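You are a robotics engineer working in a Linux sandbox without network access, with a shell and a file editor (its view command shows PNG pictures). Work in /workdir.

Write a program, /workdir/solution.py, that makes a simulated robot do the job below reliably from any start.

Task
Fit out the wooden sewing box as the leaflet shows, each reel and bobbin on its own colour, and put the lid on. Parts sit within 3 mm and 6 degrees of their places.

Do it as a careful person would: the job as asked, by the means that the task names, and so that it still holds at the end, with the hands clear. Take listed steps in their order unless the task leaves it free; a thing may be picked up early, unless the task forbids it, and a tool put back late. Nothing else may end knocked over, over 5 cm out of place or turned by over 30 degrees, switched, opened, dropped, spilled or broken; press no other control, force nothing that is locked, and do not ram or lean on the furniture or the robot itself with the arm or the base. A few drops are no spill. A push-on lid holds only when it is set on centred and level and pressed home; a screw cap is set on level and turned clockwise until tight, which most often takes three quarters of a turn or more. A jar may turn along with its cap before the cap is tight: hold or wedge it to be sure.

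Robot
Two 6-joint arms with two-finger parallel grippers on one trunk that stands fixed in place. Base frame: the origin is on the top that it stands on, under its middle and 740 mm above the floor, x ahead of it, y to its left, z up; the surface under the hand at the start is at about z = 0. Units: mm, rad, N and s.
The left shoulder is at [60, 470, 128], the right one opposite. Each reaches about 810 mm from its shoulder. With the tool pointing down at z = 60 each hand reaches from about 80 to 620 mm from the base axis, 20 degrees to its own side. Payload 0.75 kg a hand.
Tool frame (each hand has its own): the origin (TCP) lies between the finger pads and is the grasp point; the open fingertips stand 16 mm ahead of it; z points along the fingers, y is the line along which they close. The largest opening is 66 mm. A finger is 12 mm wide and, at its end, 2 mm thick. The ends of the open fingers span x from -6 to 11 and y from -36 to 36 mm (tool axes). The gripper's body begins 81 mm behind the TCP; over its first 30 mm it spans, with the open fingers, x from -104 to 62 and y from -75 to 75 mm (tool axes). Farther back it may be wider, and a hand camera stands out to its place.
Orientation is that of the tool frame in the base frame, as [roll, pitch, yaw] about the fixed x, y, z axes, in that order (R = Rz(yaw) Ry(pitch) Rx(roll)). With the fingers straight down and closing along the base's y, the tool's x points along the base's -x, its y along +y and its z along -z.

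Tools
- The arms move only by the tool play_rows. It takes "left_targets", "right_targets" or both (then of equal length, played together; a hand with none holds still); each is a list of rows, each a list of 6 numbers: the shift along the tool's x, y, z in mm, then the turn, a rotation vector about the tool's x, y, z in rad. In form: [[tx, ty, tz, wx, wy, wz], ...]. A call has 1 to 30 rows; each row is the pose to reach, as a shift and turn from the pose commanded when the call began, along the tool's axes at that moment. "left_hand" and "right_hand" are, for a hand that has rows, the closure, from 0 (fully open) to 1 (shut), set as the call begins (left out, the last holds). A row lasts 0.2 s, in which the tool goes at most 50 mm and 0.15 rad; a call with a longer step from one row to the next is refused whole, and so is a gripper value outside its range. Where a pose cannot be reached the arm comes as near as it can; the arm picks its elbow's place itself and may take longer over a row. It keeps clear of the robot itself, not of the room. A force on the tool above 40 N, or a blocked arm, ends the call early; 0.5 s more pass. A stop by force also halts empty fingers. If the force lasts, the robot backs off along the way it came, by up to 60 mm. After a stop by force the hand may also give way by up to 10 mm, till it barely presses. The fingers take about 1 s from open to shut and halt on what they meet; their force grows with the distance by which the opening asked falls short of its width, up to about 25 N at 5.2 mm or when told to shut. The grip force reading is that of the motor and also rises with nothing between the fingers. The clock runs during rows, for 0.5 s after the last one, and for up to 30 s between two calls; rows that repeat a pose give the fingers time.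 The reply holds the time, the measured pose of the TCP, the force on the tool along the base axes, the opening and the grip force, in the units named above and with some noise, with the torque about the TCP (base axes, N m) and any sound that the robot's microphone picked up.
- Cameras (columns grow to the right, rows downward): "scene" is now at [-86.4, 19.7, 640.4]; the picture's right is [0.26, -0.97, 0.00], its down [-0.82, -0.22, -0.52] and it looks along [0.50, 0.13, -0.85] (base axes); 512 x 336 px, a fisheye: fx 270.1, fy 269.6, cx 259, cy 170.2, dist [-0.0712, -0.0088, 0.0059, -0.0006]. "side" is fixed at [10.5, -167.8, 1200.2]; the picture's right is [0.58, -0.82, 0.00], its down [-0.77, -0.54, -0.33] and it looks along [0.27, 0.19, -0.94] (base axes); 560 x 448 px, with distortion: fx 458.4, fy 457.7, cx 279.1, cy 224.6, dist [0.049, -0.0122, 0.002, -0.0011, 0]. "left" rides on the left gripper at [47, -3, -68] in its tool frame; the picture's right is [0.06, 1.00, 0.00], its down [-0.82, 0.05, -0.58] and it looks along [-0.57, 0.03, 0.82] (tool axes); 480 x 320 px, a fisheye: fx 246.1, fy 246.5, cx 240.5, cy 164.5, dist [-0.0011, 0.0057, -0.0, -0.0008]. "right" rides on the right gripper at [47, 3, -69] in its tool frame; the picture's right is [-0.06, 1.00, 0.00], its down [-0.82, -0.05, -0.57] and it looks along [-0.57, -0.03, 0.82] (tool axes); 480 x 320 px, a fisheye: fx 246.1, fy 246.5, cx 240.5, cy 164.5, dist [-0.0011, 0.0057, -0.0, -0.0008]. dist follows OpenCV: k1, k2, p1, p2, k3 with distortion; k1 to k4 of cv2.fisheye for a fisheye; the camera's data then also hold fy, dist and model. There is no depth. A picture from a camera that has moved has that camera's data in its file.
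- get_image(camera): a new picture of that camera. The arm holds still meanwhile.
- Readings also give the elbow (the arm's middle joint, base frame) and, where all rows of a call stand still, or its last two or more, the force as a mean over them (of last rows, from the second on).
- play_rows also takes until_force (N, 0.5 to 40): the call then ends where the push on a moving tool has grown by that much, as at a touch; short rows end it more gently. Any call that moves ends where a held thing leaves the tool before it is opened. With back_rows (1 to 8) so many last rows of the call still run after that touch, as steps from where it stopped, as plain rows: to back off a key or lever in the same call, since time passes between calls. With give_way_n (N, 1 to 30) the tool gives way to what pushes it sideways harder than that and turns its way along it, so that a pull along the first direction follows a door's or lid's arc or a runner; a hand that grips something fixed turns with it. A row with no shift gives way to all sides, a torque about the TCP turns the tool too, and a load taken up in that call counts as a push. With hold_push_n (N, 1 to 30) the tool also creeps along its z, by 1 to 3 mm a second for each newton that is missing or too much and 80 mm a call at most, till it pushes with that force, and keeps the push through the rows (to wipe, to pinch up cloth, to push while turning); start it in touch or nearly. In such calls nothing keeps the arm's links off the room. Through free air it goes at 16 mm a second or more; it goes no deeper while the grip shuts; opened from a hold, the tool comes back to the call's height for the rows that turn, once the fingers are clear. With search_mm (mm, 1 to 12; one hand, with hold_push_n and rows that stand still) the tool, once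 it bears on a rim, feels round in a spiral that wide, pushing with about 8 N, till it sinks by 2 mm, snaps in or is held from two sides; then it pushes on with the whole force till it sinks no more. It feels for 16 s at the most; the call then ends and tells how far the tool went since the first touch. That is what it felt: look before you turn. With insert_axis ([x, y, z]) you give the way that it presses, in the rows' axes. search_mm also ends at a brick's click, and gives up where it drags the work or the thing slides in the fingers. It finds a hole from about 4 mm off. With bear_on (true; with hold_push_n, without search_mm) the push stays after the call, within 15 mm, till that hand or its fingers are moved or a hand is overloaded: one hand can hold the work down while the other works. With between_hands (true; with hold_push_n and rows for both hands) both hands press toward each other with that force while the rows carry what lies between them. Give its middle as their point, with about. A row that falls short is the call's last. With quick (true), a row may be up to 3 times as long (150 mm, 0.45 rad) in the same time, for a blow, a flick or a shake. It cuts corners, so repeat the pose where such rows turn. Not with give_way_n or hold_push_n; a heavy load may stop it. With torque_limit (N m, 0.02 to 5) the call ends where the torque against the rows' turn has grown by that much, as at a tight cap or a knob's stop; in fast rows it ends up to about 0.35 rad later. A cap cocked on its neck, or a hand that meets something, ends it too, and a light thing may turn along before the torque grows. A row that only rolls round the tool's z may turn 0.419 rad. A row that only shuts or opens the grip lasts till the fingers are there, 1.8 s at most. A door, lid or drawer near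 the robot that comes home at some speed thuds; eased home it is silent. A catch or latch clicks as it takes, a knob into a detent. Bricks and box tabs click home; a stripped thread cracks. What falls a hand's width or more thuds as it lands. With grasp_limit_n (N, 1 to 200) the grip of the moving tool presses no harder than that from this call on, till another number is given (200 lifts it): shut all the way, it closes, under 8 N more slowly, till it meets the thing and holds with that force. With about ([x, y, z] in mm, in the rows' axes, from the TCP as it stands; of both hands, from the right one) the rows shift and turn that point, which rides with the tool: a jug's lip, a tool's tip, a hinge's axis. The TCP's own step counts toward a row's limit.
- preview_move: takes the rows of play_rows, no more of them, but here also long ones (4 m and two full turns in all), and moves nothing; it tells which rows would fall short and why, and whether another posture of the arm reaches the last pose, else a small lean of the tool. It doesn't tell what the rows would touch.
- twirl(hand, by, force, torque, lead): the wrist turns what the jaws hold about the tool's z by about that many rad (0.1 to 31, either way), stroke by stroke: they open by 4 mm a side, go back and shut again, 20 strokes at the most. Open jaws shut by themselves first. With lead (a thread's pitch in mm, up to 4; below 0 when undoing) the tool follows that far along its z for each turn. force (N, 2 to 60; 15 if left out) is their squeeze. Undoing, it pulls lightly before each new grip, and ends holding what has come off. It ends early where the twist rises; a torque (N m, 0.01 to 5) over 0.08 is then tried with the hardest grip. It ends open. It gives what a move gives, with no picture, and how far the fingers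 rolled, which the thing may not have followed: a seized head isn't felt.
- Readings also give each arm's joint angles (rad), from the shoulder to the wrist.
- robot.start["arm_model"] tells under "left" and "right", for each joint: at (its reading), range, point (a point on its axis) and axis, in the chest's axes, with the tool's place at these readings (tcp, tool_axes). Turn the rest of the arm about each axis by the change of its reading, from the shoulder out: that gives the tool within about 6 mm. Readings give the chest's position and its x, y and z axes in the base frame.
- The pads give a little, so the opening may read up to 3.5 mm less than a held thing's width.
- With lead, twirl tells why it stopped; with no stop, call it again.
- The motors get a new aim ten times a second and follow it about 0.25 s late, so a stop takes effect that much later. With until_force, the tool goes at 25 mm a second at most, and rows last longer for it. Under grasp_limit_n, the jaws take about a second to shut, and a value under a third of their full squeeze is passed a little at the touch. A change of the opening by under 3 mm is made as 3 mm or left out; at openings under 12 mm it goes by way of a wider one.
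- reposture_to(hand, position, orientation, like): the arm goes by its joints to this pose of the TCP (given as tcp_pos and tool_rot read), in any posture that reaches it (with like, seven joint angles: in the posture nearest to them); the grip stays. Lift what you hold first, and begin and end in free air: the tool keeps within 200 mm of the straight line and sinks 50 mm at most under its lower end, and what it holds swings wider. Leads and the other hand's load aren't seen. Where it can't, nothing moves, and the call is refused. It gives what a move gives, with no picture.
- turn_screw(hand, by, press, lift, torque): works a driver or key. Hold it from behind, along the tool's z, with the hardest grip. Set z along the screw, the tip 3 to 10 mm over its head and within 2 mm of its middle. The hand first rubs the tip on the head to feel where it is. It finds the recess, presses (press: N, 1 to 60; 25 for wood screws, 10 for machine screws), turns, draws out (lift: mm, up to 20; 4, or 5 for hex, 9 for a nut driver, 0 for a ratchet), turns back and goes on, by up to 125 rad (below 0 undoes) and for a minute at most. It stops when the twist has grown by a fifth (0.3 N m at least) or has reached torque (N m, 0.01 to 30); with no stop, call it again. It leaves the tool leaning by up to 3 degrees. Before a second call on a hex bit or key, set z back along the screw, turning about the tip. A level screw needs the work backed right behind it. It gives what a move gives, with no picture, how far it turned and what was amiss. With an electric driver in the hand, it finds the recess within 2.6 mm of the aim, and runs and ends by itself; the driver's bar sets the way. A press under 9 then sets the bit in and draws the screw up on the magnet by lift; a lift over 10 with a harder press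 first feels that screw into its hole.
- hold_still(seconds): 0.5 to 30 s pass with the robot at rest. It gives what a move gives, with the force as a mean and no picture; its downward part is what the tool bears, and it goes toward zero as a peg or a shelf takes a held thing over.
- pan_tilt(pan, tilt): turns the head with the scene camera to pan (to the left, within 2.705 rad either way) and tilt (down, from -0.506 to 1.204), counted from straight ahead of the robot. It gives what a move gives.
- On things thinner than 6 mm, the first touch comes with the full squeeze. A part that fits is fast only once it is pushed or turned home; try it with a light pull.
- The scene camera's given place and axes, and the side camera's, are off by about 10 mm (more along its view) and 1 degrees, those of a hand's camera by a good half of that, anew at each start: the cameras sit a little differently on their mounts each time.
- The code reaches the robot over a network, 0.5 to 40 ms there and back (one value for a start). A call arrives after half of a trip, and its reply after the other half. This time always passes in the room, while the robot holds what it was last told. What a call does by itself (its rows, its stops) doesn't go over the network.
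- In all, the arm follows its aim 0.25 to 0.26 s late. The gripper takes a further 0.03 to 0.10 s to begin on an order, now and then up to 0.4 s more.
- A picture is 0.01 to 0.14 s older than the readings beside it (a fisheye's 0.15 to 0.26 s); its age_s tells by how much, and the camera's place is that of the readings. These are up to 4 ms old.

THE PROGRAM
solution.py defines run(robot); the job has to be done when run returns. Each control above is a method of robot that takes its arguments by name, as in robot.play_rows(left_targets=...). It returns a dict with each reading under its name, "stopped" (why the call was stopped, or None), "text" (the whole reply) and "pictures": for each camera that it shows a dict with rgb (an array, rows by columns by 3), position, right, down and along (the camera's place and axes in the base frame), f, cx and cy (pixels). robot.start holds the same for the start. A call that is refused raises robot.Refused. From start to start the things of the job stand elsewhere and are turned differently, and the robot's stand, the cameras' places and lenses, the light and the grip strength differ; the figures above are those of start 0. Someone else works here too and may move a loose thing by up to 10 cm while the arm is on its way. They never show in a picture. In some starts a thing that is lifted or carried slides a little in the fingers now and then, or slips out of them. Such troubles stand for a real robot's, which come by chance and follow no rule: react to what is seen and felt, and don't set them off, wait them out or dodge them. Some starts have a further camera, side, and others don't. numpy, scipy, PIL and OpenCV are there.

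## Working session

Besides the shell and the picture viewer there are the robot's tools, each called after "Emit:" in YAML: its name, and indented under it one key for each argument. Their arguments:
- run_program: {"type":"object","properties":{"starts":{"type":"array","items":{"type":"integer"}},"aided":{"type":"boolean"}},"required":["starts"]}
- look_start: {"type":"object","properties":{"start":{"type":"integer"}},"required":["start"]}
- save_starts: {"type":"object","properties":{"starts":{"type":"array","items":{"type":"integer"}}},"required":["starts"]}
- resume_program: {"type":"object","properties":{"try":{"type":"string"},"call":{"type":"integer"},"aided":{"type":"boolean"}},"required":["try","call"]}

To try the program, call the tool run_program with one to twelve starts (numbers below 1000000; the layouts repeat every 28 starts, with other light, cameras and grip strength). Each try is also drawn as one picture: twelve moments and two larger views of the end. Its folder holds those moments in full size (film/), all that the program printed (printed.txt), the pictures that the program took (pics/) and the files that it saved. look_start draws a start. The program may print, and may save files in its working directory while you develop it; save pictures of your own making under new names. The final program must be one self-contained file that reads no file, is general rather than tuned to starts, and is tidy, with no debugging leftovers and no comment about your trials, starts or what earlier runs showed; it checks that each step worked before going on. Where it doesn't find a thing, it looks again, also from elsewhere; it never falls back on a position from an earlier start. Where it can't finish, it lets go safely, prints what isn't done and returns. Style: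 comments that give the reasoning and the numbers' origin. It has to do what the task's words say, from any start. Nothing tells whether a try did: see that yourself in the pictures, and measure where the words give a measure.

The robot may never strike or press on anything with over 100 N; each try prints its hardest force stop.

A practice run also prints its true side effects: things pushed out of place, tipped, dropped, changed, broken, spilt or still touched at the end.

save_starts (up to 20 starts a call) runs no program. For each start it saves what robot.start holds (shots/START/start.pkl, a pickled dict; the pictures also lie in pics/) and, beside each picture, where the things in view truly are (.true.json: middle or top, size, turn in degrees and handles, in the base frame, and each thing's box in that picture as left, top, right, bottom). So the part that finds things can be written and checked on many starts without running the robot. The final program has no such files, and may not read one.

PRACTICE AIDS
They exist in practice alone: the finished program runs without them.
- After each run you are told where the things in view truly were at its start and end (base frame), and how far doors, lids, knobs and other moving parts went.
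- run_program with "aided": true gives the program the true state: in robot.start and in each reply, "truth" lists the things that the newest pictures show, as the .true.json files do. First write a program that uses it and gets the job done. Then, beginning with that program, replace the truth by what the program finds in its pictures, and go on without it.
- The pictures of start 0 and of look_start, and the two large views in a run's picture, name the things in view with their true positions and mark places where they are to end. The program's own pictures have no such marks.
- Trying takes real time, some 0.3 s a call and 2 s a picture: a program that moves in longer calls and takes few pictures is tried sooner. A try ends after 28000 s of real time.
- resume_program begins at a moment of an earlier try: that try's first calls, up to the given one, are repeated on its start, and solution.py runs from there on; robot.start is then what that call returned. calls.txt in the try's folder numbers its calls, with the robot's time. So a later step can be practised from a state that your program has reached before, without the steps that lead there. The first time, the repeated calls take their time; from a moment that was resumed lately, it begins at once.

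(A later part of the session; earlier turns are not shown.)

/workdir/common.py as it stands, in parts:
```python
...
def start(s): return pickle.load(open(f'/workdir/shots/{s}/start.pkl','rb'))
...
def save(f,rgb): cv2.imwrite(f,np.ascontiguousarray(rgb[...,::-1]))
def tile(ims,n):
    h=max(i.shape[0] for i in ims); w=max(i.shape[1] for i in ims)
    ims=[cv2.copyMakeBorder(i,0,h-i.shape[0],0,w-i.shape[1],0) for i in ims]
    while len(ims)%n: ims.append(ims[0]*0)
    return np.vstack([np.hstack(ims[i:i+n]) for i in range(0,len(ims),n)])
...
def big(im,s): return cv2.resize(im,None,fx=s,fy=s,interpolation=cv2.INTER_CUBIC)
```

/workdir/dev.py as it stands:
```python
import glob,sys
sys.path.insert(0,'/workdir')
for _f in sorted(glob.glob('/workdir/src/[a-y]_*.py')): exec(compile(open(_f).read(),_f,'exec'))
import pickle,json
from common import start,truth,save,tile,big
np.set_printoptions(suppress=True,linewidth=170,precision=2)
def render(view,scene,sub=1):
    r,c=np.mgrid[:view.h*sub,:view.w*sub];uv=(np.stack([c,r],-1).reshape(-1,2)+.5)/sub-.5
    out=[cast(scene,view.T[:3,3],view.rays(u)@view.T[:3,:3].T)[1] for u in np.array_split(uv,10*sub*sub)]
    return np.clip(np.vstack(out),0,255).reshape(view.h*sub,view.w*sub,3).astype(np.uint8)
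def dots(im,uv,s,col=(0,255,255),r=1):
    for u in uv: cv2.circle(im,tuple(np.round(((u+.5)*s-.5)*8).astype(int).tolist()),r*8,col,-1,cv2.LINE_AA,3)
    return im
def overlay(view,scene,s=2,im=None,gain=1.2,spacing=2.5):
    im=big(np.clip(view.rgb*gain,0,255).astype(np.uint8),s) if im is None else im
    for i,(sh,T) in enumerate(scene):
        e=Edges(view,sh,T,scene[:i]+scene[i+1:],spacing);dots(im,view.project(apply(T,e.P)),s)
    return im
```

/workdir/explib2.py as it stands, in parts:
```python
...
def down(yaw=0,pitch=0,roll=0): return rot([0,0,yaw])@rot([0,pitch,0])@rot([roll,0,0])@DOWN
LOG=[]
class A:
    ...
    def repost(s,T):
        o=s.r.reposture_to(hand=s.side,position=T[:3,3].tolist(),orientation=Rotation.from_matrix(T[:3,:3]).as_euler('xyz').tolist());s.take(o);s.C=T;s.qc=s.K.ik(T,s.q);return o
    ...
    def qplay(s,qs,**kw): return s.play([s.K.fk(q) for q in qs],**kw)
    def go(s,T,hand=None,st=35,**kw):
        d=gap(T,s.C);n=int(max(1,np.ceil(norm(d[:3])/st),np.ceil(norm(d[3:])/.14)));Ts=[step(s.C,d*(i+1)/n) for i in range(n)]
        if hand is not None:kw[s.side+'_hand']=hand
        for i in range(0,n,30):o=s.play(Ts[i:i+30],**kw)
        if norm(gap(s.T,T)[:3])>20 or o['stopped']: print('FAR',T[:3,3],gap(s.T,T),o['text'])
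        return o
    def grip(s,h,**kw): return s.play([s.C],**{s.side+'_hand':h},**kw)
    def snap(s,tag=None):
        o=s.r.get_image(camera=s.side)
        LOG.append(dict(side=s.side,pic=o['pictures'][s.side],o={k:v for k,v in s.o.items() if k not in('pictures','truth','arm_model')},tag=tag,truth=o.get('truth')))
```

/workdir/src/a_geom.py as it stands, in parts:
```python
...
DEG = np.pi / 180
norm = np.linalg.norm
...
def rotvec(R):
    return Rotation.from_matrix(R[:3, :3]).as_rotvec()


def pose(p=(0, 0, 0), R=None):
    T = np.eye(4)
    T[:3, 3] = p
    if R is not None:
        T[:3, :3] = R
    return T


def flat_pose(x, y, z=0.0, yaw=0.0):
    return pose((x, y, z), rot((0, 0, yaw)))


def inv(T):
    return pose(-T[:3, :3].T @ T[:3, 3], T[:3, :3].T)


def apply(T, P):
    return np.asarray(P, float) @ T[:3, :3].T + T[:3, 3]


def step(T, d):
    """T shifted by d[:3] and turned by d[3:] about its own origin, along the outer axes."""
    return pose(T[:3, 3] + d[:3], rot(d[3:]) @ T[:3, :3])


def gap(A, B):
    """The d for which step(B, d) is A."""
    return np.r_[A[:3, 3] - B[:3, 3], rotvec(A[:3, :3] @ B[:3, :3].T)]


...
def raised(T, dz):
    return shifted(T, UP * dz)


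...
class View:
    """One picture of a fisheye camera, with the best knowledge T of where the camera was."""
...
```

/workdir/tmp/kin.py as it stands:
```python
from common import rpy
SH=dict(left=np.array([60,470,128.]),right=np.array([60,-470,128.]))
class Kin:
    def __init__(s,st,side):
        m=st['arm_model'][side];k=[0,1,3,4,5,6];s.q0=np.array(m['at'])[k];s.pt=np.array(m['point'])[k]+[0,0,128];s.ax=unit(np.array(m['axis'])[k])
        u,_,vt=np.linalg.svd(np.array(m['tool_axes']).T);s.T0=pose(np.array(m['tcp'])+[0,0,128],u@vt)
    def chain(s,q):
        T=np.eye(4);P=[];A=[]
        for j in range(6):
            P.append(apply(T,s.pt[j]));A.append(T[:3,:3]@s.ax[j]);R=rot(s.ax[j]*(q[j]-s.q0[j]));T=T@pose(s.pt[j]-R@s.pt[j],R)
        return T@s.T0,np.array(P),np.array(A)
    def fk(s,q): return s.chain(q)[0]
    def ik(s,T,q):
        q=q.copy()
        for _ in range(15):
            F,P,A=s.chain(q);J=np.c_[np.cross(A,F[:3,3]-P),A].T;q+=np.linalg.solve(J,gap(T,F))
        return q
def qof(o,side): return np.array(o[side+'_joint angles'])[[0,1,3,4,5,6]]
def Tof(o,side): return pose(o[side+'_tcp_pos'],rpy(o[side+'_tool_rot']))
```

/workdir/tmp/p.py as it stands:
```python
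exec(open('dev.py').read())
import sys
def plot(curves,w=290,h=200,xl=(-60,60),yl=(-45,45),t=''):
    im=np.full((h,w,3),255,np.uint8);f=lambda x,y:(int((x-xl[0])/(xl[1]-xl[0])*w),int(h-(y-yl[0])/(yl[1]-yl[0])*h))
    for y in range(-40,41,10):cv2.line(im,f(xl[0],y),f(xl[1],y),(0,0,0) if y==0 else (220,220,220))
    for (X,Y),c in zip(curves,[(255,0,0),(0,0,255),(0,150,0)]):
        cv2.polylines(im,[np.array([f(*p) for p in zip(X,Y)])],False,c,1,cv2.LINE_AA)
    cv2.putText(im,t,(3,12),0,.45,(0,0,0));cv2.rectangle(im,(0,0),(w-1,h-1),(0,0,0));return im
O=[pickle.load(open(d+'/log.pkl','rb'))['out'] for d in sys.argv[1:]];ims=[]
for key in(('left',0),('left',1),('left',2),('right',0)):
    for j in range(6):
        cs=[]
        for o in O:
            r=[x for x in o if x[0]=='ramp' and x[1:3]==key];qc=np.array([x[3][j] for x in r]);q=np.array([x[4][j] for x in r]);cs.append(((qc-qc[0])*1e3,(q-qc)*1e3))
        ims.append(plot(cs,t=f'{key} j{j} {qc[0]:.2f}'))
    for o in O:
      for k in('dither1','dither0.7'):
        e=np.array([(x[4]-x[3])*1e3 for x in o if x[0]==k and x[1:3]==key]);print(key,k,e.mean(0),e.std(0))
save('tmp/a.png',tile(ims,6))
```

View /workdir/tmp/a.png

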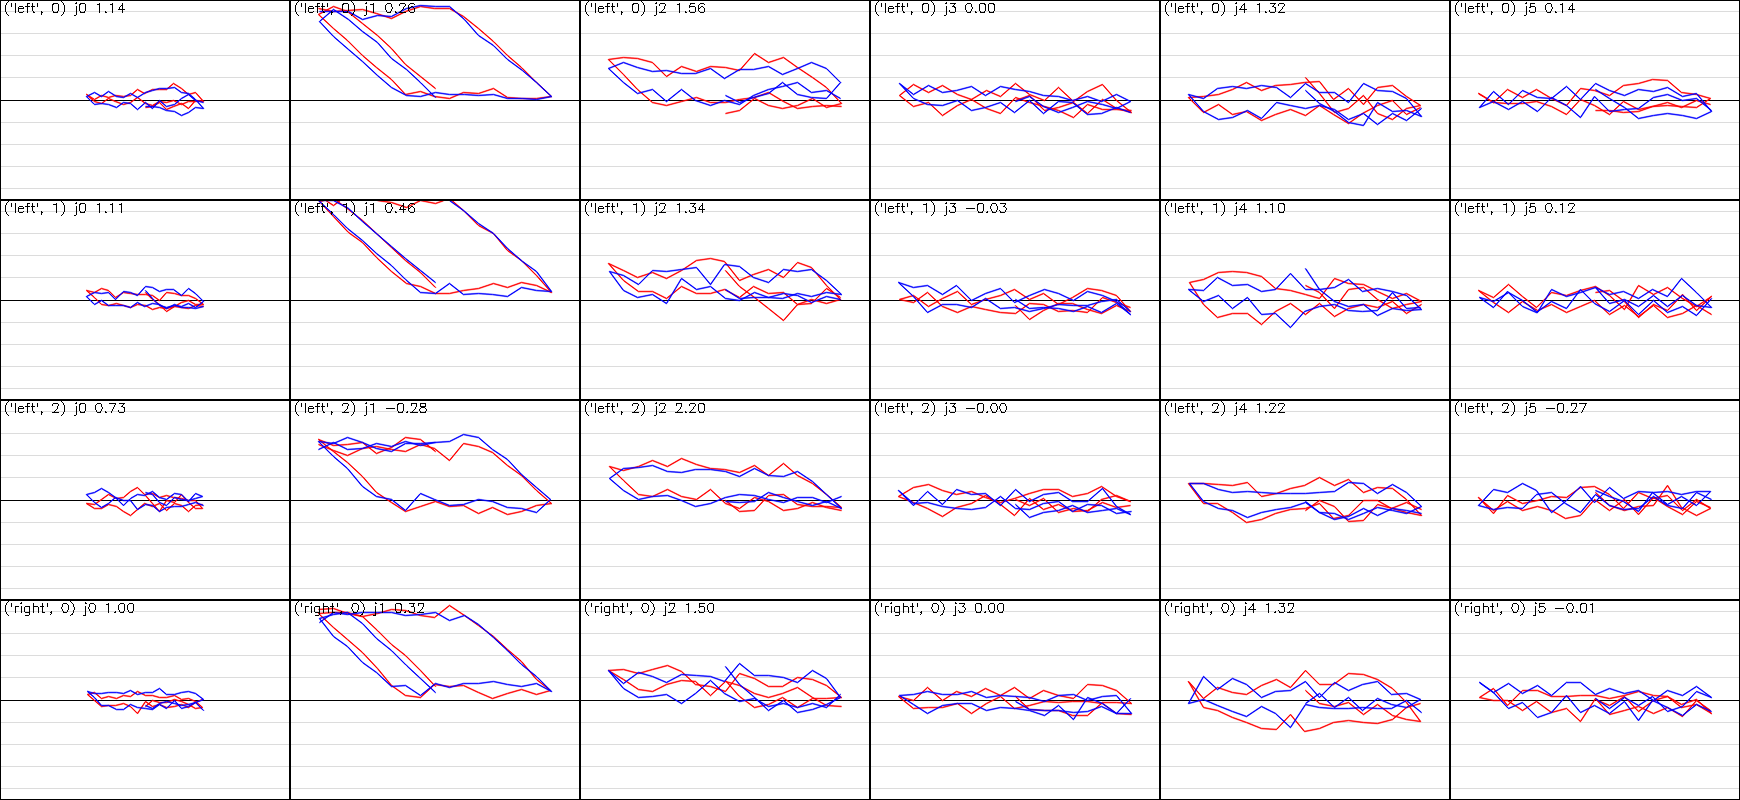

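```bash
cd /workdir; cat > tmp/k3.py <<'E'
exec(open('dev.py').read());exec(open('tmp/kin.py').read())
D=pickle.load(open('runs/005_start0/log.pkl','rb'));L=D['log']
for side in('left','right'):
    Ms=[inv(Tof(l['o'],side))@View(l['pic']).T for l in L if l['side']==side];d=np.array([gap(M,Ms[0]) for M in Ms]);print(side,Ms[0][:3,3]+d.mean(0)[:3],d.std(0)[:3],d.std(0)[3:]*1e3,rotvec(step(Ms[0],d.mean(0))).round(4).tolist())
for l in L[52:58]: print(l['o']['left_tcp_pos'],l['o']['left_tool_rot'],l['o']['left_joint angles'],l['pic']['position'],l['pic']['along'].tolist())
o=pickle.load(open('runs/006_start0/log.pkl','rb'))['out'];r=[x for x in o if x[0]=='ramp' and x[1:3]==('left',0)]
for x in r[:24]:print(((x[3]-r[0][3])*1e3).round(1),((x[4]-r[0][3])*1e3).round(1),x[5],x[6])
for side in('left','right'):
    Ms=[inv(Tof(start(s),side))@View(start(s)['pictures'][side]).T for s in range(28)];d=np.array([gap(M,Ms[0]) for M in Ms]);print(side,Ms[0][:3,3]+d.mean(0)[:3],d.std(0)[:3],d.std(0)[3:]*1e3)
print([(start(s)['pictures']['left']['f'],start(s)['pictures']['scene']['f'],start(s)['pictures']['scene']['rgb'].shape,start(s)['pictures']['scene']['model']) for s in range(0,28,5)])
print([start(s)['pictures']['scene']['position'] for s in range(0,28,5)])
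E
python3 tmp/k3.py
```

```text
left [ 46.97  -3.1  -68.87] [0.29 0.35 0.15] [0.65 0.75 0.66] [-0.4903, -0.4616, 1.4586]
right [ 46.94   2.88 -68.49] [0.3  0.25 0.16] [0.57 0.62 0.66] [-0.4689, -0.4979, 1.5734]
[201.0, 112.6, 109.8] [3.105, 0.002, -3.141] [1.203, 0.171, 0.0, 1.754, -0.014, 1.251, 1.206] [153.9 107.1 178.4] [0.5753, 0.0648, -0.8153]
[201.2, 112.5, 110.3] [3.107, 0.002, -3.141] [1.203, 0.169, 0.0, 1.756, -0.014, 1.25, 1.206] [154.2 107.  178.9] [0.5762, 0.0629, -0.8148]
[201.6, 112.6, 110.8] [3.108, 0.004, -3.141] [1.201, 0.168, 0.0, 1.756, -0.014, 1.248, 1.206] [154.6 107.1 179.4] [0.5769, 0.062, -0.8144]
[202.0, 112.4, 111.2] [3.11, 0.004, -3.14] [1.201, 0.166, 0.0, 1.756, -0.016, 1.248, 1.206] [154.8 106.9 179.9] [0.5776, 0.0608, -0.8141]
[201.6, 112.6, 111.2] [3.112, 0.005, 3.141] [1.201, 0.166, 0.0, 1.756, -0.016, 1.248, 1.206] [154.4 107.1 179.9] [0.5779, 0.06, -0.8139]
[201.2, 112.8, 111.6] [3.112, 0.005, 3.141] [1.203, 0.164, 0.0, 1.758, -0.016, 1.246, 1.206] [154.  107.2 180.1] [0.5783, 0.059, -0.8137]
[0. 0. 0. 0. 0. 0.] [-3.3  5.2 -6.2 -0.4 10.1 -4.8] 2.8 [1.3, -0.8, 3.3]
[ 3. -6.  6.  6.  6.  6.] [-0.   4.8  1.4  8.   8.9  1.5] 3.6 [2.0, -2.5, 2.0]
[  6. -12.  12.  12.  12.  12.] [ 4.7  3.8 12.9  7.3  6.5  6.3] 4.3 [2.5, -5.1, 1.0]
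[  9. -18.  18.  18.  18.  18.] [ 4.8  5.4 15.7 14.6 14.2 12.7] 5.1 [1.9, -5.4, 0.5]
[ 12. -24.  24.  24.  24.  24.] [ 8.9  5.1 20.2 22.8 25.8 21.1] 5.8 [2.4, -2.6, -0.5]
[ 15. -30.  30.  30.  30.  30.] [13.6  4.2 27.6 24.  24.1 27.4] 6.5 [3.5, -7.2, -0.1]
[ 18. -36.  36.  36.  36.  36.] [14.   3.9 36.7 36.1 27.3 33.1] 7.3 [3.8, -7.8, -1.8]
[ 21. -42.  42.  42.  42.  42.] [20.8 -0.1 38.7 38.1 38.1 38.7] 8.0 [3.4, -9.1, -0.1]
[ 24. -48.  48.  48.  48.  48.] [23.4 -9.3 46.6 42.3 45.4 48.7] 8.8 [3.0, -5.1, -0.8]
[ 21. -42.  42.  42.  42.  42.] [ 24.2 -10.   47.5  41.6  43.4  44.6] 9.5 [3.4, -6.6, -0.4]
[ 18. -36.  36.  36.  36.  36.] [20.3 -9.  46.3 43.  42.4 39.4] 10.2 [-0.4, 0.2, -3.2]
[ 15. -30.  30.  30.  30.  30.] [ 20.  -10.   44.6  33.8  35.6  38.9] 11.0 [-1.8, 4.2, -2.8]
[ 12. -24.  24.  24.  24.  24.] [19.3 -9.3 43.1 23.4 22.1 33.2] 11.7 [-2.3, 3.2, -2.4]
[  9. -18.  18.  18.  18.  18.] [13.7 -9.  34.8 23.7 23.1 25.6] 12.4 [-3.0, 6.0, -1.7]
[  6. -12.  12.  12.  12.  12.] [10.9 -9.5 33.  11.7 12.2 18.4] 13.2 [-2.3, 5.3, -1.0]
[ 3. -6.  6.  6.  6.  6.] [ 7.6 -2.4 19.3  8.5 14.2  8. ] 13.9 [-4.0, 6.3, -1.3]
[-0. -0.  0. -0. -0. -0.] [ 2.8  1.7 14.6  7.4  7.9  4.4] 14.6 [-4.1, 7.5, -0.9]
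[-3.  6. -6. -6. -6. -6.] [ 1.7  6.8  9.1 -4.5  0.8 -0.8] 15.4 [-4.1, 7.2, -1.1]
[ -6.  12. -12. -12. -12. -12.] [ -4.   15.4   0.8  -7.6  -5.3 -14.7] 16.1 [-4.5, 7.6, -0.5]
[ -9.  18. -18. -18. -18. -18.] [ -7.5  20.9  -3.  -17.9 -13.8 -17.4] 16.8 [-3.3, 6.8, -1.3]
[-12.  24. -24. -24. -24. -24.] [-10.1  29.  -13.3 -21.6 -16.3 -19.1] 17.6 [-4.2, 7.2, -0.6]
[-15.  30. -30. -30. -30. -30.] [-13.8  31.1 -13.3 -23.4 -25.5 -29.1] 18.3 [-4.5, 7.4, -0.2]
[-18.  36. -36. -36. -36. -36.] [-15.9  36.6 -17.1 -32.4 -33.4 -31.5] 19.1 [-3.8, 6.9, -1.1]
[-21.  42. -42. -42. -42. -42.] [-20.6  42.5 -23.1 -35.  -40.5 -43.2] 19.8 [-3.8, 6.8, -0.1]
left [ 47.13  -2.8  -68.84] [0.37 0.45 0.2 ] [1.01 0.77 1.05]
right [ 47.02   2.74 -68.57] [0.37 0.35 0.18] [1.15 0.97 1.12]
[(246.1, 270.1, (336, 512, 3), 'fisheye'), (246.1, 270.1, (336, 512, 3), 'fisheye'), (246.1, 270.1, (336, 512, 3), 'fisheye'), (246.1, 270.1, (336, 512, 3), 'fisheye'), (246.1, 270.1, (336, 512, 3), 'fisheye'), (246.1, 270.1, (336, 512, 3), 'fisheye')]
[array([-86.4,  19.7, 640.4]), array([-68.6,  -7.6, 659.9]), array([-71.2,   1.6, 655.5]), array([-98.6,   1.5, 628.1]), array([-90.4, -14. , 635.6]), array([-69.7,  15. , 659.6])]
```

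```bash
cd /workdir; mk(){ cat src/a_geom.py > solution.py; grep -v '^from common' tmp/kin.py >> solution.py; cat explib2.py >> solution.py; }; mk; cat >> solution.py <<'E'
def run(robot):
    out=[];side='left';a=A(robot,side)
    a.repost(pose((238,85,170),down(-1)));a.go(pose((238,85,150),down(-1)))
    q0=a.qc.copy();sc=np.array([1,1,1,1,1,1])*1e-3
    def rec(tag,o): out.append((tag,a.qc,a.q,o['time_s'],o[side+'_force']+o[side+'_moment']))
    for k in list(range(0,45))+list(range(45,0,-1)):
        rec('fine',a.qplay([q0+sc*k]))
    for k in range(0,45,3):
        rec('mid',a.qplay([q0+sc*k]))
    for k in range(45,0,-3):
        rec('mid',a.qplay([q0+sc*k]))
    pickle.dump(dict(out=out,start=robot.start),open('log.pkl','wb'))
    print(time.time())
E
```

```text
(no output)
```

Emit:
run_program:
  starts: [0,28,56,84]

```text
start 0: the program ran to its end; ended at 92 s after 122 calls; force stops 0; side effects: none; picture: runs/007_start0/film.png
truly, at the start (base frame, mm): wooden sewing box middle [238.0, 85.0, 34.0], turned -5.0 degrees; long divider middle [296.0, -140.0, 30.0], turned -13.0 degrees; short divider middle [303.0, -109.0, 30.0], turned -13.0 degrees; short divider middle [310.0, -78.0, 30.0], turned -13.0 degrees; red cotton reel middle [151.0, 360.0, 22.0], turned -7.0 degrees; red plastic bobbin middle [354.0, 265.0, 21.0], turned -90.0 degrees; blue cotton reel middle [444.0, 389.0, 30.0], turned 32.0 degrees; blue plastic bobbin middle [354.0, 445.0, 21.0], turned -90.0 degrees; green cotton reel middle [229.0, 552.0, 22.0], turned -65.0 degrees; green plastic bobbin middle [354.0, 385.0, 21.0], turned -90.0 degrees; yellow cotton reel middle [560.0, 431.0, 22.0], turned 176.0 degrees; yellow plastic bobbin middle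 [354.0, 325.0, 21.0], turned -90.0 degrees; pincushion middle [282.0, 443.0, 26.0], turned -90.0 degrees; round tape measure middle [471.0, -34.0, 11.0], turned 32.0 degrees; silver thimble middle [292.0, 556.0, 11.0], turned -156.0 degrees; needle case middle [440.0, 257.0, 33.0], turned 51.0 degrees
truly, at the end (base frame, mm): wooden sewing box middle [238.0, 85.0, 34.0], turned -5.0 degrees; long divider middle [296.0, -140.0, 30.0], turned -13.0 degrees; short divider middle [303.0, -109.0, 30.0], turned -13.0 degrees; short divider middle [310.0, -78.0, 30.0], turned -13.0 degrees; red cotton reel middle [151.0, 360.0, 22.0], turned -7.0 degrees; red plastic bobbin middle [354.0, 265.0, 21.0], turned -90.0 degrees; blue cotton reel middle [444.0, 389.0, 30.0], turned 32.0 degrees; blue plastic bobbin middle [354.0, 445.0, 21.0], turned -90.0 degrees; green cotton reel middle [229.0, 552.0, 22.0], turned -65.0 degrees; green plastic bobbin middle [354.0, 385.0, 21.0], turned -90.0 degrees; yellow cotton reel middle [560.0, 431.0, 22.0], turned 176.0 degrees; yellow plastic bobbin middle [354.0, 325.0, 21.0], turned -90.0 degrees; pincushion middle [282.0, 443.0, 26.0], turned -90.0 degrees; round tape measure middle [471.0, -34.0, 11.0], turned 32.0 degrees; silver thimble middle [292.0, 556.0, 11.0], turned -156.0 degrees; needle case middle [440.0, 257.0, 33.0], turned 51.0 degrees
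1798230980.012095

start 28: the program ran to its end; ended at 92 s after 122 calls; force stops 0; side effects: none; picture: runs/007_start28/film.png
truly, at the start (base frame, mm): wooden sewing box middle [238.0, 85.0, 34.0], turned -5.0 degrees; long divider middle [296.0, -140.0, 30.0], turned -13.0 degrees; short divider middle [303.0, -109.0, 30.0], turned -13.0 degrees; short divider middle [310.0, -78.0, 30.0], turned -13.0 degrees; red cotton reel middle [151.0, 360.0, 22.0], turned -7.0 degrees; red plastic bobbin middle [354.0, 265.0, 21.0], turned -90.0 degrees; blue cotton reel middle [444.0, 389.0, 30.0], turned 32.0 degrees; blue plastic bobbin middle [354.0, 445.0, 21.0], turned -90.0 degrees; green cotton reel middle [229.0, 552.0, 22.0], turned -65.0 degrees; green plastic bobbin middle [354.0, 385.0, 21.0], turned -90.0 degrees; yellow cotton reel middle [560.0, 431.0, 22.0], turned 176.0 degrees; yellow plastic bobbin middle [354.0, 325.0, 21.0], turned -90.0 degrees; pincushion middle [282.0, 443.0, 26.0], turned -90.0 degrees; round tape measure middle [471.0, -34.0, 11.0], turned 32.0 degrees; silver thimble middle [292.0, 556.0, 11.0], turned -156.0 degrees; needle case middle [440.0, 257.0, 33.0], turned 51.0 degrees
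truly, at the end (base frame, mm): wooden sewing box middle [238.0, 85.0, 34.0], turned -5.0 degrees; long divider middle [296.0, -140.0, 30.0], turned -13.0 degrees; short divider middle [303.0, -109.0, 30.0], turned -13.0 degrees; short divider middle [310.0, -78.0, 30.0], turned -13.0 degrees; red cotton reel middle [151.0, 360.0, 22.0], turned -7.0 degrees; red plastic bobbin middle [354.0, 265.0, 21.0], turned -90.0 degrees; blue cotton reel middle [444.0, 389.0, 30.0], turned 32.0 degrees; blue plastic bobbin middle [354.0, 445.0, 21.0], turned -90.0 degrees; green cotton reel middle [229.0, 552.0, 22.0], turned -65.0 degrees; green plastic bobbin middle [354.0, 385.0, 21.0], turned -90.0 degrees; yellow cotton reel middle [560.0, 431.0, 22.0], turned 176.0 degrees; yellow plastic bobbin middle [354.0, 325.0, 21.0], turned -90.0 degrees; pincushion middle [282.0, 443.0, 26.0], turned -90.0 degrees; round tape measure middle [471.0, -34.0, 11.0], turned 32.0 degrees; silver thimble middle [292.0, 556.0, 11.0], turned -156.0 degrees; needle case middle [440.0, 257.0, 33.0], turned 51.0 degrees
1798230976.2114902

start 56: the program ran to its end; ended at 89 s after 122 calls; force stops 0; side effects: none; picture: runs/007_start56/film.png
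truly, at the start (base frame, mm): wooden sewing box middle [238.0, 85.0, 34.0], turned -5.0 degrees; long divider middle [296.0, -140.0, 30.0], turned -13.0 degrees; short divider middle [303.0, -109.0, 30.0], turned -13.0 degrees; short divider middle [310.0, -78.0, 30.0], turned -13.0 degrees; red cotton reel middle [151.0, 360.0, 22.0], turned -7.0 degrees; red plastic bobbin middle [354.0, 265.0, 21.0], turned -90.0 degrees; blue cotton reel middle [444.0, 389.0, 30.0], turned 32.0 degrees; blue plastic bobbin middle [354.0, 445.0, 21.0], turned -90.0 degrees; green cotton reel middle [229.0, 552.0, 22.0], turned -65.0 degrees; green plastic bobbin middle [354.0, 385.0, 21.0], turned -90.0 degrees; yellow cotton reel middle [560.0, 431.0, 22.0], turned 176.0 degrees; yellow plastic bobbin middle [354.0, 325.0, 21.0], turned -90.0 degrees; pincushion middle [282.0, 443.0, 26.0], turned -90.0 degrees; round tape measure middle [471.0, -34.0, 11.0], turned 32.0 degrees; silver thimble middle [292.0, 556.0, 11.0], turned -156.0 degrees; needle case middle [440.0, 257.0, 33.0], turned 51.0 degrees
truly, at the end (base frame, mm): wooden sewing box middle [238.0, 85.0, 34.0], turned -5.0 degrees; long divider middle [296.0, -140.0, 30.0], turned -13.0 degrees; short divider middle [303.0, -109.0, 30.0], turned -13.0 degrees; short divider middle [310.0, -78.0, 30.0], turned -13.0 degrees; red cotton reel middle [151.0, 360.0, 22.0], turned -7.0 degrees; red plastic bobbin middle [354.0, 265.0, 21.0], turned -90.0 degrees; blue cotton reel middle [444.0, 389.0, 30.0], turned 32.0 degrees; blue plastic bobbin middle [354.0, 445.0, 21.0], turned -90.0 degrees; green cotton reel middle [229.0, 552.0, 22.0], turned -65.0 degrees; green plastic bobbin middle [354.0, 385.0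, 21.0], turned -90.0 degrees; yellow cotton reel middle [560.0, 431.0, 22.0], turned 176.0 degrees; yellow plastic bobbin middle [354.0, 325.0, 21.0], turned -90.0 degrees; pincushion middle [282.0, 443.0, 26.0], turned -90.0 degrees; round tape measure middle [471.0, -34.0, 11.0], turned 32.0 degrees; silver thimble middle [292.0, 556.0, 11.0], turned -156.0 degrees; needle case middle [440.0, 257.0, 33.0], turned 51.0 degrees
1798230977.114386

start 84: the program ran to its end; ended at 92 s after 122 calls; force stops 0; side effects: none; picture: runs/007_start84/film.png
truly, at the start (base frame, mm): wooden sewing box middle [238.0, 85.0, 34.0], turned -5.0 degrees; long divider middle [296.0, -140.0, 30.0], turned -13.0 degrees; short divider middle [303.0, -109.0, 30.0], turned -13.0 degrees; short divider middle [310.0, -78.0, 30.0], turned -13.0 degrees; red cotton reel middle [151.0, 360.0, 22.0], turned -7.0 degrees; red plastic bobbin middle [354.0, 265.0, 21.0], turned -90.0 degrees; blue cotton reel middle [444.0, 389.0, 30.0], turned 32.0 degrees; blue plastic bobbin middle [354.0, 445.0, 21.0], turned -90.0 degrees; green cotton reel middle [229.0, 552.0, 22.0], turned -65.0 degrees; green plastic bobbin middle [354.0, 385.0, 21.0], turned -90.0 degrees; yellow cotton reel middle [560.0, 431.0, 22.0], turned 176.0 degrees; yellow plastic bobbin middle [354.0, 325.0, 21.0], turned -90.0 degrees; pincushion middle [282.0, 443.0, 26.0], turned -90.0 degrees; round tape measure middle [471.0, -34.0, 11.0], turned 32.0 degrees; silver thimble middle [292.0, 556.0, 11.0], turned -156.0 degrees; needle case middle [440.0, 257.0, 33.0], turned 51.0 degrees
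truly, at the end (base frame, mm): wooden sewing box middle [238.0, 85.0, 34.0], turned -5.0 degrees; long divider middle [296.0, -140.0, 30.0], turned -13.0 degrees; short divider middle [303.0, -109.0, 30.0], turned -13.0 degrees; short divider middle [310.0, -78.0, 30.0], turned -13.0 degrees; red cotton reel middle [151.0, 360.0, 22.0], turned -7.0 degrees; red plastic bobbin middle [354.0, 265.0, 21.0], turned -90.0 degrees; blue cotton reel middle [444.0, 389.0, 30.0], turned 32.0 degrees; blue plastic bobbin middle [354.0, 445.0, 21.0], turned -90.0 degrees; green cotton reel middle [229.0, 552.0, 22.0], turned -65.0 degrees; green plastic bobbin middle [354.0, 385.0, 21.0], turned -90.0 degrees; yellow cotton reel middle [560.0, 431.0, 22.0], turned 176.0 degrees; yellow plastic bobbin middle [354.0, 325.0, 21.0], turned -90.0 degrees; pincushion middle [282.0, 443.0, 26.0], turned -90.0 degrees; round tape measure middle [471.0, -34.0, 11.0], turned 32.0 degrees; silver thimble middle [292.0, 556.0, 11.0], turned -156.0 degrees; needle case middle [440.0, 257.0, 33.0], turned 51.0 degrees
1798230977.3723376
```

```bash
cd /workdir; cat > tmp/p2.py <<'E'
exec(open('tmp/p.py').read().split('O=[')[0]);ims=[]
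for d in sys.argv[1:]:
    o=pickle.load(open(d+'/log.pkl','rb'))['out']
    for j in range(6):
        cs=[]
        for tag in('fine','mid'):
            r=[x for x in o if x[0]==tag];qc=np.array([x[1][j] for x in r]);q=np.array([x[2][j] for x in r]);cs.append(((qc-o[0][1][j])*1e3,(q-o[0][1][j])*1e3))
        ims.append(plot(cs,290,260,(-2,48),(-10,60),t=f'j{j}'))
save('tmp/a.png',tile(ims,6))
E
python3 tmp/p2.py runs/007*
```

```text
(no output)
```

View /workdir/tmp/a.png

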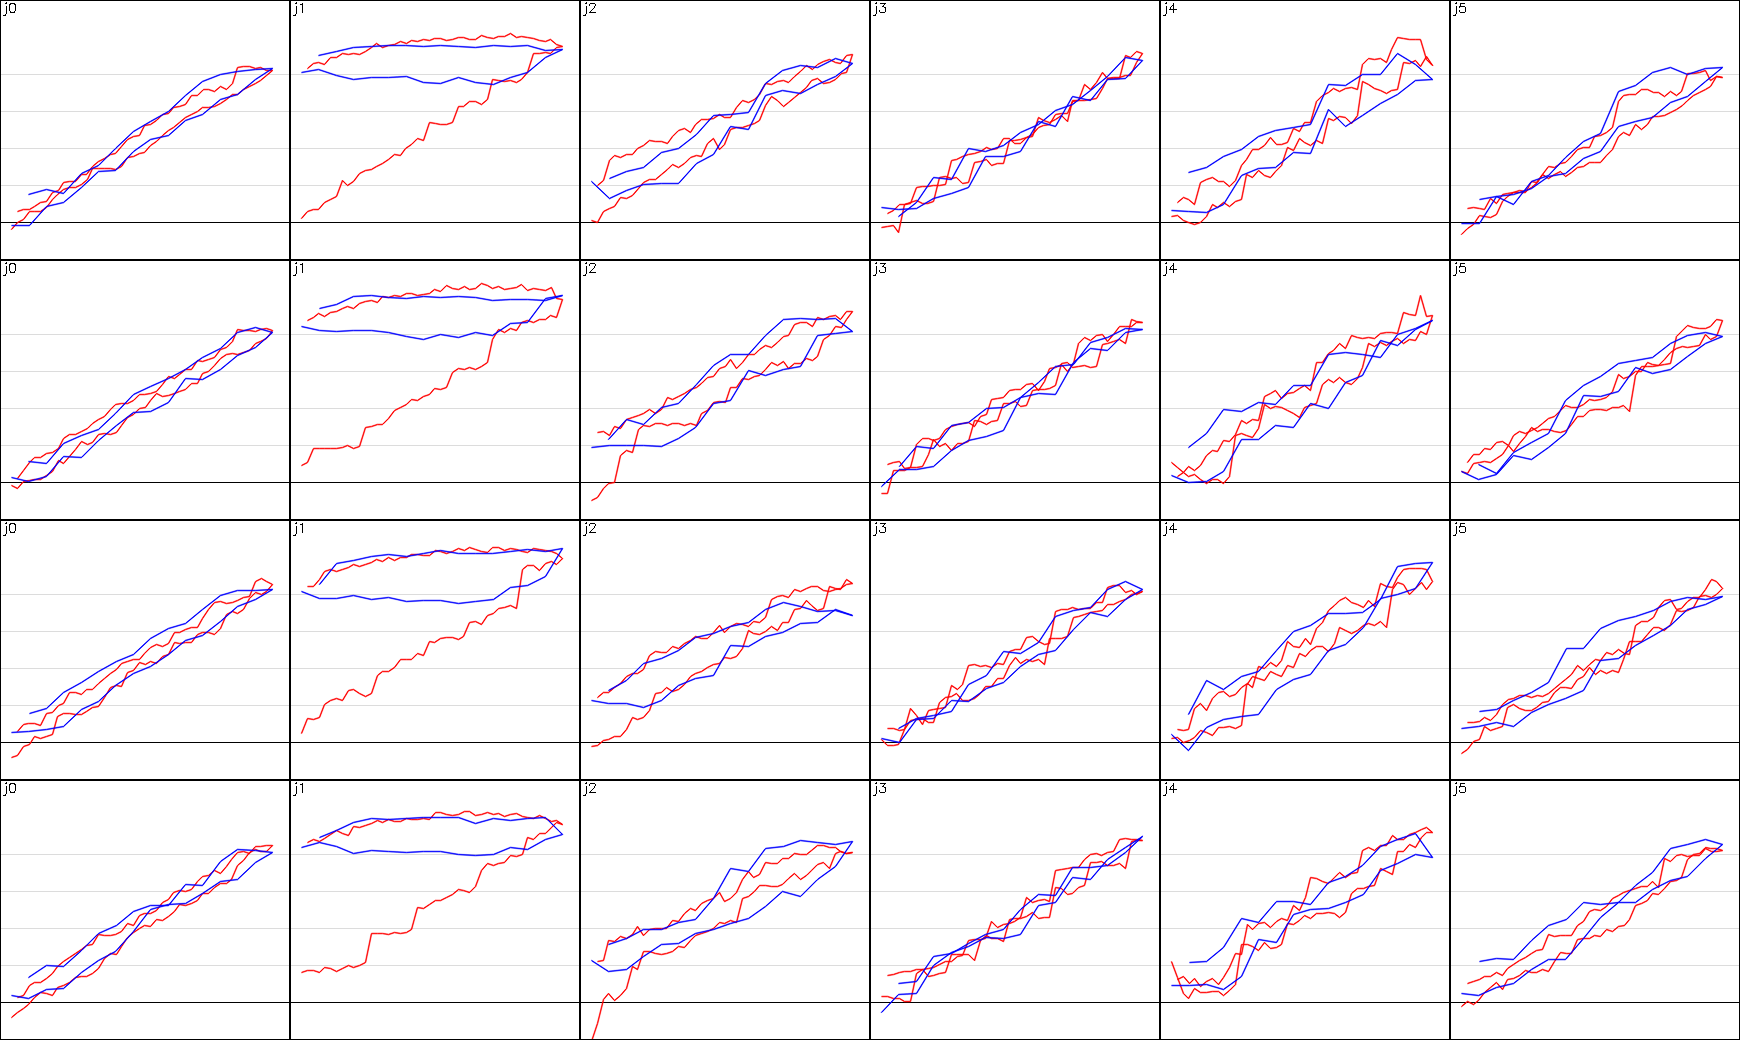

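```bash
cd /workdir; mk(){ cat src/a_geom.py > solution.py; grep -v '^from common' tmp/kin.py >> solution.py; cat explib2.py >> solution.py; }; mk; cat >> solution.py <<'E'
def look(a,target,az,el,dist,tag):
    "camera at dist from target; az: heading of view; el: angle from vertical; target 12 deg above the axis"
    R=down(az,-(el+12*DEG-35*DEG));d=np.array([np.cos(az)*np.sin(el),np.sin(az)*np.sin(el),-np.cos(el)])
    T=pose(np.array(target)-d*dist-R@[47,0,-68.5],R)
    hi=max(T[2,3],a.C[2,3],130)
    if norm(T[:2,3]-a.C[:2,3])>30 or norm(rotvec(T@inv(a.C)))>.5:
        a.go(raised(a.C,hi-a.C[2,3]));a.go(raised(T,hi-T[2,3]))
    a.go(T);a.snap(tag)
def run(robot):
    L=A(robot,'left');R=A(robot,'right')
    L.repost(pose((350,400,250),down()));R.repost(pose((350,-400,250),down()))
    for a in(L,R):
        for h in(0,.25,.5,.7,.85,1): a.grip(h);a.snap('finger')
        a.grip(0)
    if abs(robot.start['head pan, tilt'][0]-.26)<.01:
      for n,p in dict(reel=(444,389,30),bob=(354,325,21),pin=(282,443,26),thim=(292,556,11),needle=(440,257,33),tape=(471,-34,11),reely=(560,431,22)).items():
        az=np.arctan2(p[1]-470,p[0]-60)
        if n=='tape':
            L.go(pose((350,400,250),down()));az=np.arctan2(p[1]+470,p[0]-60)
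        a=R if n=='tape' else L
        for da,el,dist in((0,5,135),(0,40,140),(.7,50,150),(-.7,30,140)):
            if n=='tape':el=max(el,35);dist+=20;da*=.3
            if n=='reely':el=max(el,20)
            look(a,p,az+da,el*DEG,dist,n)
        a.go(raised(a.C,100))
      for t,az,el,dist in(((296,-140,30),1.35,50,190),((303,-109,30),1.35,20,200),((303,-109,30),.3,30,200),((303,-109,30),2.4,30,200),((400,-130,30),.3,20,130),((300,-360,10),0,5,270),((300,-360,10),1.2,30,230),((300,-360,20),.5,55,170)):
        look(R,t,az,el*DEG,dist,'rack')
      R.go(pose((350,-400,250),down()))
      TB=flat_pose(238,85,0,-5*DEG)
      for t,az,el,dist in(((-44,88,58),-1.65,8,110),((-44,-88,58),-1.65,45,130),((-132,0,58),-2.2,10,110),((68,44,38),-1.2,50,140),((0,44,42),-1.6,50,130),((0,-44,35),-1.6,45,150)):
        look(L,apply(TB,t),az,el*DEG,dist,'box')
      L.go(raised(L.C,100))
    else:
      L.go(pose((300,60,230),down(-1)))
      for yaw in(0,.8,1.57,-.8,-1.57,-2.4,-3.1):
        L.go(pose((300,60,230),down(yaw)));look(R,(300,60,290),1.3,75*DEG,260,'grip');LOG[-1]['other']=L.T
      L.grip(.6);L.go(pose((300,60,230),down(-1.57)));L.go(pose((300,60,230),down(-.2)));R.snap('grip');LOG[-1]['other']=L.T
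    pickle.dump(dict(log=LOG,start=robot.start),open('log.pkl','wb'))
E
```

```text
(no output)
```

Emit:
run_program:
  starts: [0,13]

```text
start 0: the program ran to its end; ended at 187 s after 200 calls; force stops 0; side effects: none; picture: runs/008_start0/film.png
truly, at the start (base frame, mm): wooden sewing box middle [238.0, 85.0, 34.0], turned -5.0 degrees; long divider middle [296.0, -140.0, 30.0], turned -13.0 degrees; short divider middle [303.0, -109.0, 30.0], turned -13.0 degrees; short divider middle [310.0, -78.0, 30.0], turned -13.0 degrees; red cotton reel middle [151.0, 360.0, 22.0], turned -7.0 degrees; red plastic bobbin middle [354.0, 265.0, 21.0], turned -90.0 degrees; blue cotton reel middle [444.0, 389.0, 30.0], turned 32.0 degrees; blue plastic bobbin middle [354.0, 445.0, 21.0], turned -90.0 degrees; green cotton reel middle [229.0, 552.0, 22.0], turned -65.0 degrees; green plastic bobbin middle [354.0, 385.0, 21.0], turned -90.0 degrees; yellow cotton reel middle [560.0, 431.0, 22.0], turned 176.0 degrees; yellow plastic bobbin middle [354.0, 325.0, 21.0], turned -90.0 degrees; pincushion middle [282.0, 443.0, 26.0], turned -90.0 degrees; round tape measure middle [471.0, -34.0, 11.0], turned 32.0 degrees; silver thimble middle [292.0, 556.0, 11.0], turned -156.0 degrees; needle case middle [440.0, 257.0, 33.0], turned 51.0 degrees
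truly, at the end (base frame, mm): wooden sewing box middle [238.0, 85.0, 34.0], turned -5.0 degrees; long divider middle [296.0, -140.0, 30.0], turned -13.0 degrees; short divider middle [303.0, -109.0, 30.0], turned -13.0 degrees; short divider middle [310.0, -78.0, 30.0], turned -13.0 degrees; red cotton reel middle [151.0, 360.0, 22.0], turned -7.0 degrees; red plastic bobbin middle [354.0, 265.0, 21.0], turned -90.0 degrees; blue cotton reel middle [444.0, 389.0, 30.0], turned 32.0 degrees; blue plastic bobbin middle [354.0, 445.0, 21.0], turned -90.0 degrees; green cotton reel middle [229.0, 552.0, 22.0], turned -65.0 degrees; green plastic bobbin middle [354.0, 385.0, 21.0], turned -90.0 degrees; yellow cotton reel middle [560.0, 431.0, 22.0], turned 176.0 degrees; yellow plastic bobbin middle [354.0, 325.0, 21.0], turned -90.0 degrees; pincushion middle [282.0, 443.0, 26.0], turned -90.0 degrees; round tape measure middle [471.0, -34.0, 11.0], turned 32.0 degrees; silver thimble middle [292.0, 556.0, 11.0], turned -156.0 degrees; needle case middle [440.0, 257.0, 33.0], turned 51.0 degrees
.33  0.12  0.32] time_s: 185.0
left_tcp_pos: [285.7, 95.8, 140.9]
left_tool_rot: [-2.929, 0.686, 1.974]
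left_force: [-4.0, 4.8, -1.8]
left_moment: [-0.05, -0.11, 0.11]
left_grip_width: 65.9
left_gripper_force: 0.0
left_joint angles: [0.846, -0.003, 0.0, 2.046, 0.737, 0.632, -0.904]
left_elbow: [98.9, 425.9, 427.9]
right_tcp_pos: [331.7, -413.1, 248.2]
right_tool_rot: [-3.138, -0.018, 3.108]
right_force: [-0.8, -0.6, -0.9]
right_moment: [0.03, -0.02, -0.01]
right_grip_width: 65.9
right_gripper_force: 0.0
right_joint angles: [0.206, -0.257, 0.0, 1.778, 0.0, 1.637, 0.239]
right_elbow: [42.0, -474.0, 432.9]
left joints allow a turn about the tool's z of: [2.094, -3.84]
chest position: [0.0, 0.1, 128.0]
chest axes: [[1.0, 0.0, 0.0], [0.0, 1.0, 0.0], [0.0, 0.0, 1.0]]
head pan, tilt: [0.26, 1.021]
FAR [235.24  77.98  95.16] [50.86  2.82 20.94 -0.34  0.13  0.31] time_s: 185.7
left_tcp_pos: [286.1, 80.8, 116.1]
left_tool_rot: [-2.929, 0.691, 1.964]
left_force: [1.1, -0.9, 3.0]
left_moment: [0.06, 0.12, -0.11]
left_grip_width: 65.9
left_gripper_force: 0.1
left_joint angles: [0.871, 0.075, 0.0, 2.044, 0.813, 0.565, -0.986]
left_elbow: [113.0, 408.0, 422.9]
right_tcp_pos: [331.7, -413.1, 248.2]
right_tool_rot: [-3.138, -0.018, 3.108]
right_force: [-1.1, -0.7, -0.3]
right_moment: [0.0, -0.03, 0.01]
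right_grip_width: 65.9
right_gripper_force: 0.1
right_joint angles: [0.206, -0.257, 0.0, 1.778, 0.0, 1.637, 0.239]
right_elbow: [42.0, -474.0, 432.9]
left joints allow a turn about the tool's z of: [2.094, -4.014]
chest position: [0.0, 0.1, 128.0]
chest axes: [[1.0, 0.0, 0.0], [0.0, 1.0, 0.0], [0.0, 0.0, 1.0]]
head pan, tilt: [0.26, 1.021]
FAR [235.24  77.98 195.16] [54.66 35.42 -7.46 -0.3   0.15  0.31] time_s: 186.9
left_tcp_pos: [289.9, 113.4, 187.7]
left_tool_rot: [-2.909, 0.653, 1.974]
left_force: [-1.3, -0.2, -4.1]
left_moment: [-0.09, -0.06, 0.12]
left_grip_width: 65.9
left_gripper_force: 0.0
left_joint angles: [0.794, -0.079, 0.0, 1.953, 0.623, 0.827, -0.78]
left_elbow: [84.8, 444.9, 432.1]
right_tcp_pos: [331.7, -413.1, 248.2]
right_tool_rot: [-3.138, -0.018, 3.108]
right_force: [-2.0, 0.1, -0.6]
right_moment: [-0.02, -0.05, -0.04]
right_grip_width: 65.9
right_gripper_force: 0.1
right_joint angles: [0.206, -0.257, 0.0, 1.778, 0.0, 1.637, 0.239]
right_elbow: [42.0, -474.0, 432.9]
left joints allow a turn about the tool's z of: [2.269, -3.84]
chest position: [0.0, 0.1, 128.0]
chest axes: [[1.0, 0.0, 0.0], [0.0, 1.0, 0.0], [0.0, 0.0, 1.0]]
head pan, tilt: [0.26, 1.021]

start 13: the program ran to its end; ended at 50 s after 56 calls; force stops 0; side effects: none; picture: runs/008_start13/film.png
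truly, at the start (base frame, mm): wooden sewing box middle [218.0, 20.0, 34.0], turned -5.0 degrees; long divider middle [364.0, -207.0, 30.0], turned 0.0 degrees; short divider middle [364.0, -175.0, 30.0], turned 0.0 degrees; short divider middle [364.0, -143.0, 30.0], turned 0.0 degrees; red cotton reel middle [534.0, 417.0, 22.0], turned -156.0 degrees; red plastic bobbin middle [354.0, 265.0, 21.0], turned -90.0 degrees; blue cotton reel middle [159.0, 299.0, 22.0], turned 125.0 degrees; blue plastic bobbin middle [354.0, 445.0, 21.0], turned -90.0 degrees; green cotton reel middle [158.0, 361.0, 22.0], turned 28.0 degrees; green plastic bobbin middle [354.0, 385.0, 21.0], turned -90.0 degrees; yellow cotton reel middle [582.0, 350.0, 22.0], turned -128.0 degrees; yellow plastic bobbin middle [354.0, 325.0, 21.0], turned -90.0 degrees; pincushion middle [479.0, 532.0, 18.0], turned 95.0 degrees; round tape measure middle [233.0, 249.0, 17.0], turned 18.0 degrees; silver thimble middle [536.0, 299.0, 11.0], turned 172.0 degrees; needle case middle [249.0, 319.0, 33.0], turned 154.0 degrees
truly, at the end (base frame, mm): wooden sewing box middle [218.0, 20.0, 34.0], turned -5.0 degrees; long divider middle [364.0, -207.0, 30.0], turned 0.0 degrees; short divider middle [364.0, -175.0, 30.0], turned 0.0 degrees; short divider middle [364.0, -143.0, 30.0], turned 0.0 degrees; red cotton reel middle [534.0, 417.0, 22.0], turned -156.0 degrees; red plastic bobbin middle [354.0, 265.0, 21.0], turned -90.0 degrees; blue cotton reel middle [159.0, 299.0, 22.0], turned 125.0 degrees; blue plastic bobbin middle [354.0, 445.0, 21.0], turned -90.0 degrees; green cotton reel middle [158.0, 361.0, 22.0], turned 28.0 degrees; green plastic bobbin middle [354.0, 385.0, 21.0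], turned -90.0 degrees; yellow cotton reel middle [582.0, 350.0, 22.0], turned -128.0 degrees; yellow plastic bobbin middle [354.0, 325.0, 21.0], turned -90.0 degrees; pincushion middle [479.0, 532.0, 18.0], turned 95.0 degrees; round tape measure middle [233.0, 249.0, 17.0], turned 18.0 degrees; silver thimble middle [536.0, 299.0, 11.0], turned 172.0 degrees; needle case middle [249.0, 319.0, 33.0], turned 154.0 degrees
```

```bash
cd /workdir; cat > tmp/v.py <<'E'
exec(open('dev.py').read())
L=pickle.load(open('runs/008_start0/log.pkl','rb'))['log'];M=pickle.load(open('runs/008_start13/log.pkl','rb'))['log']
def gam(im,g=.7): return (255*(im/255.)**g).astype(np.uint8)
ims=[big(gam(l['pic']['rgb'][45:185,170:310],.8),2.2) for l in L if l['tag'] in('reel','bob','pin','thim','needle','tape')]
save('tmp/a.png',tile(ims,6))
save('tmp/b.png',tile([big(gam(l['pic']['rgb'][:200,60:420],.8),1.6) for l in L if l['tag']=='box']+[big(gam(l['pic']['rgb'][:200,60:420],.8),1.6) for l in L if l['tag']=='rack'][:6],3))
save('tmp/c.png',tile([big(gam(l['pic']['rgb'][::-1,::-1][60:,100:380],.5),1.5) for l in M if l['tag']=='grip'],4))
E
python3 tmp/v.py
```

```text
(no output)
```

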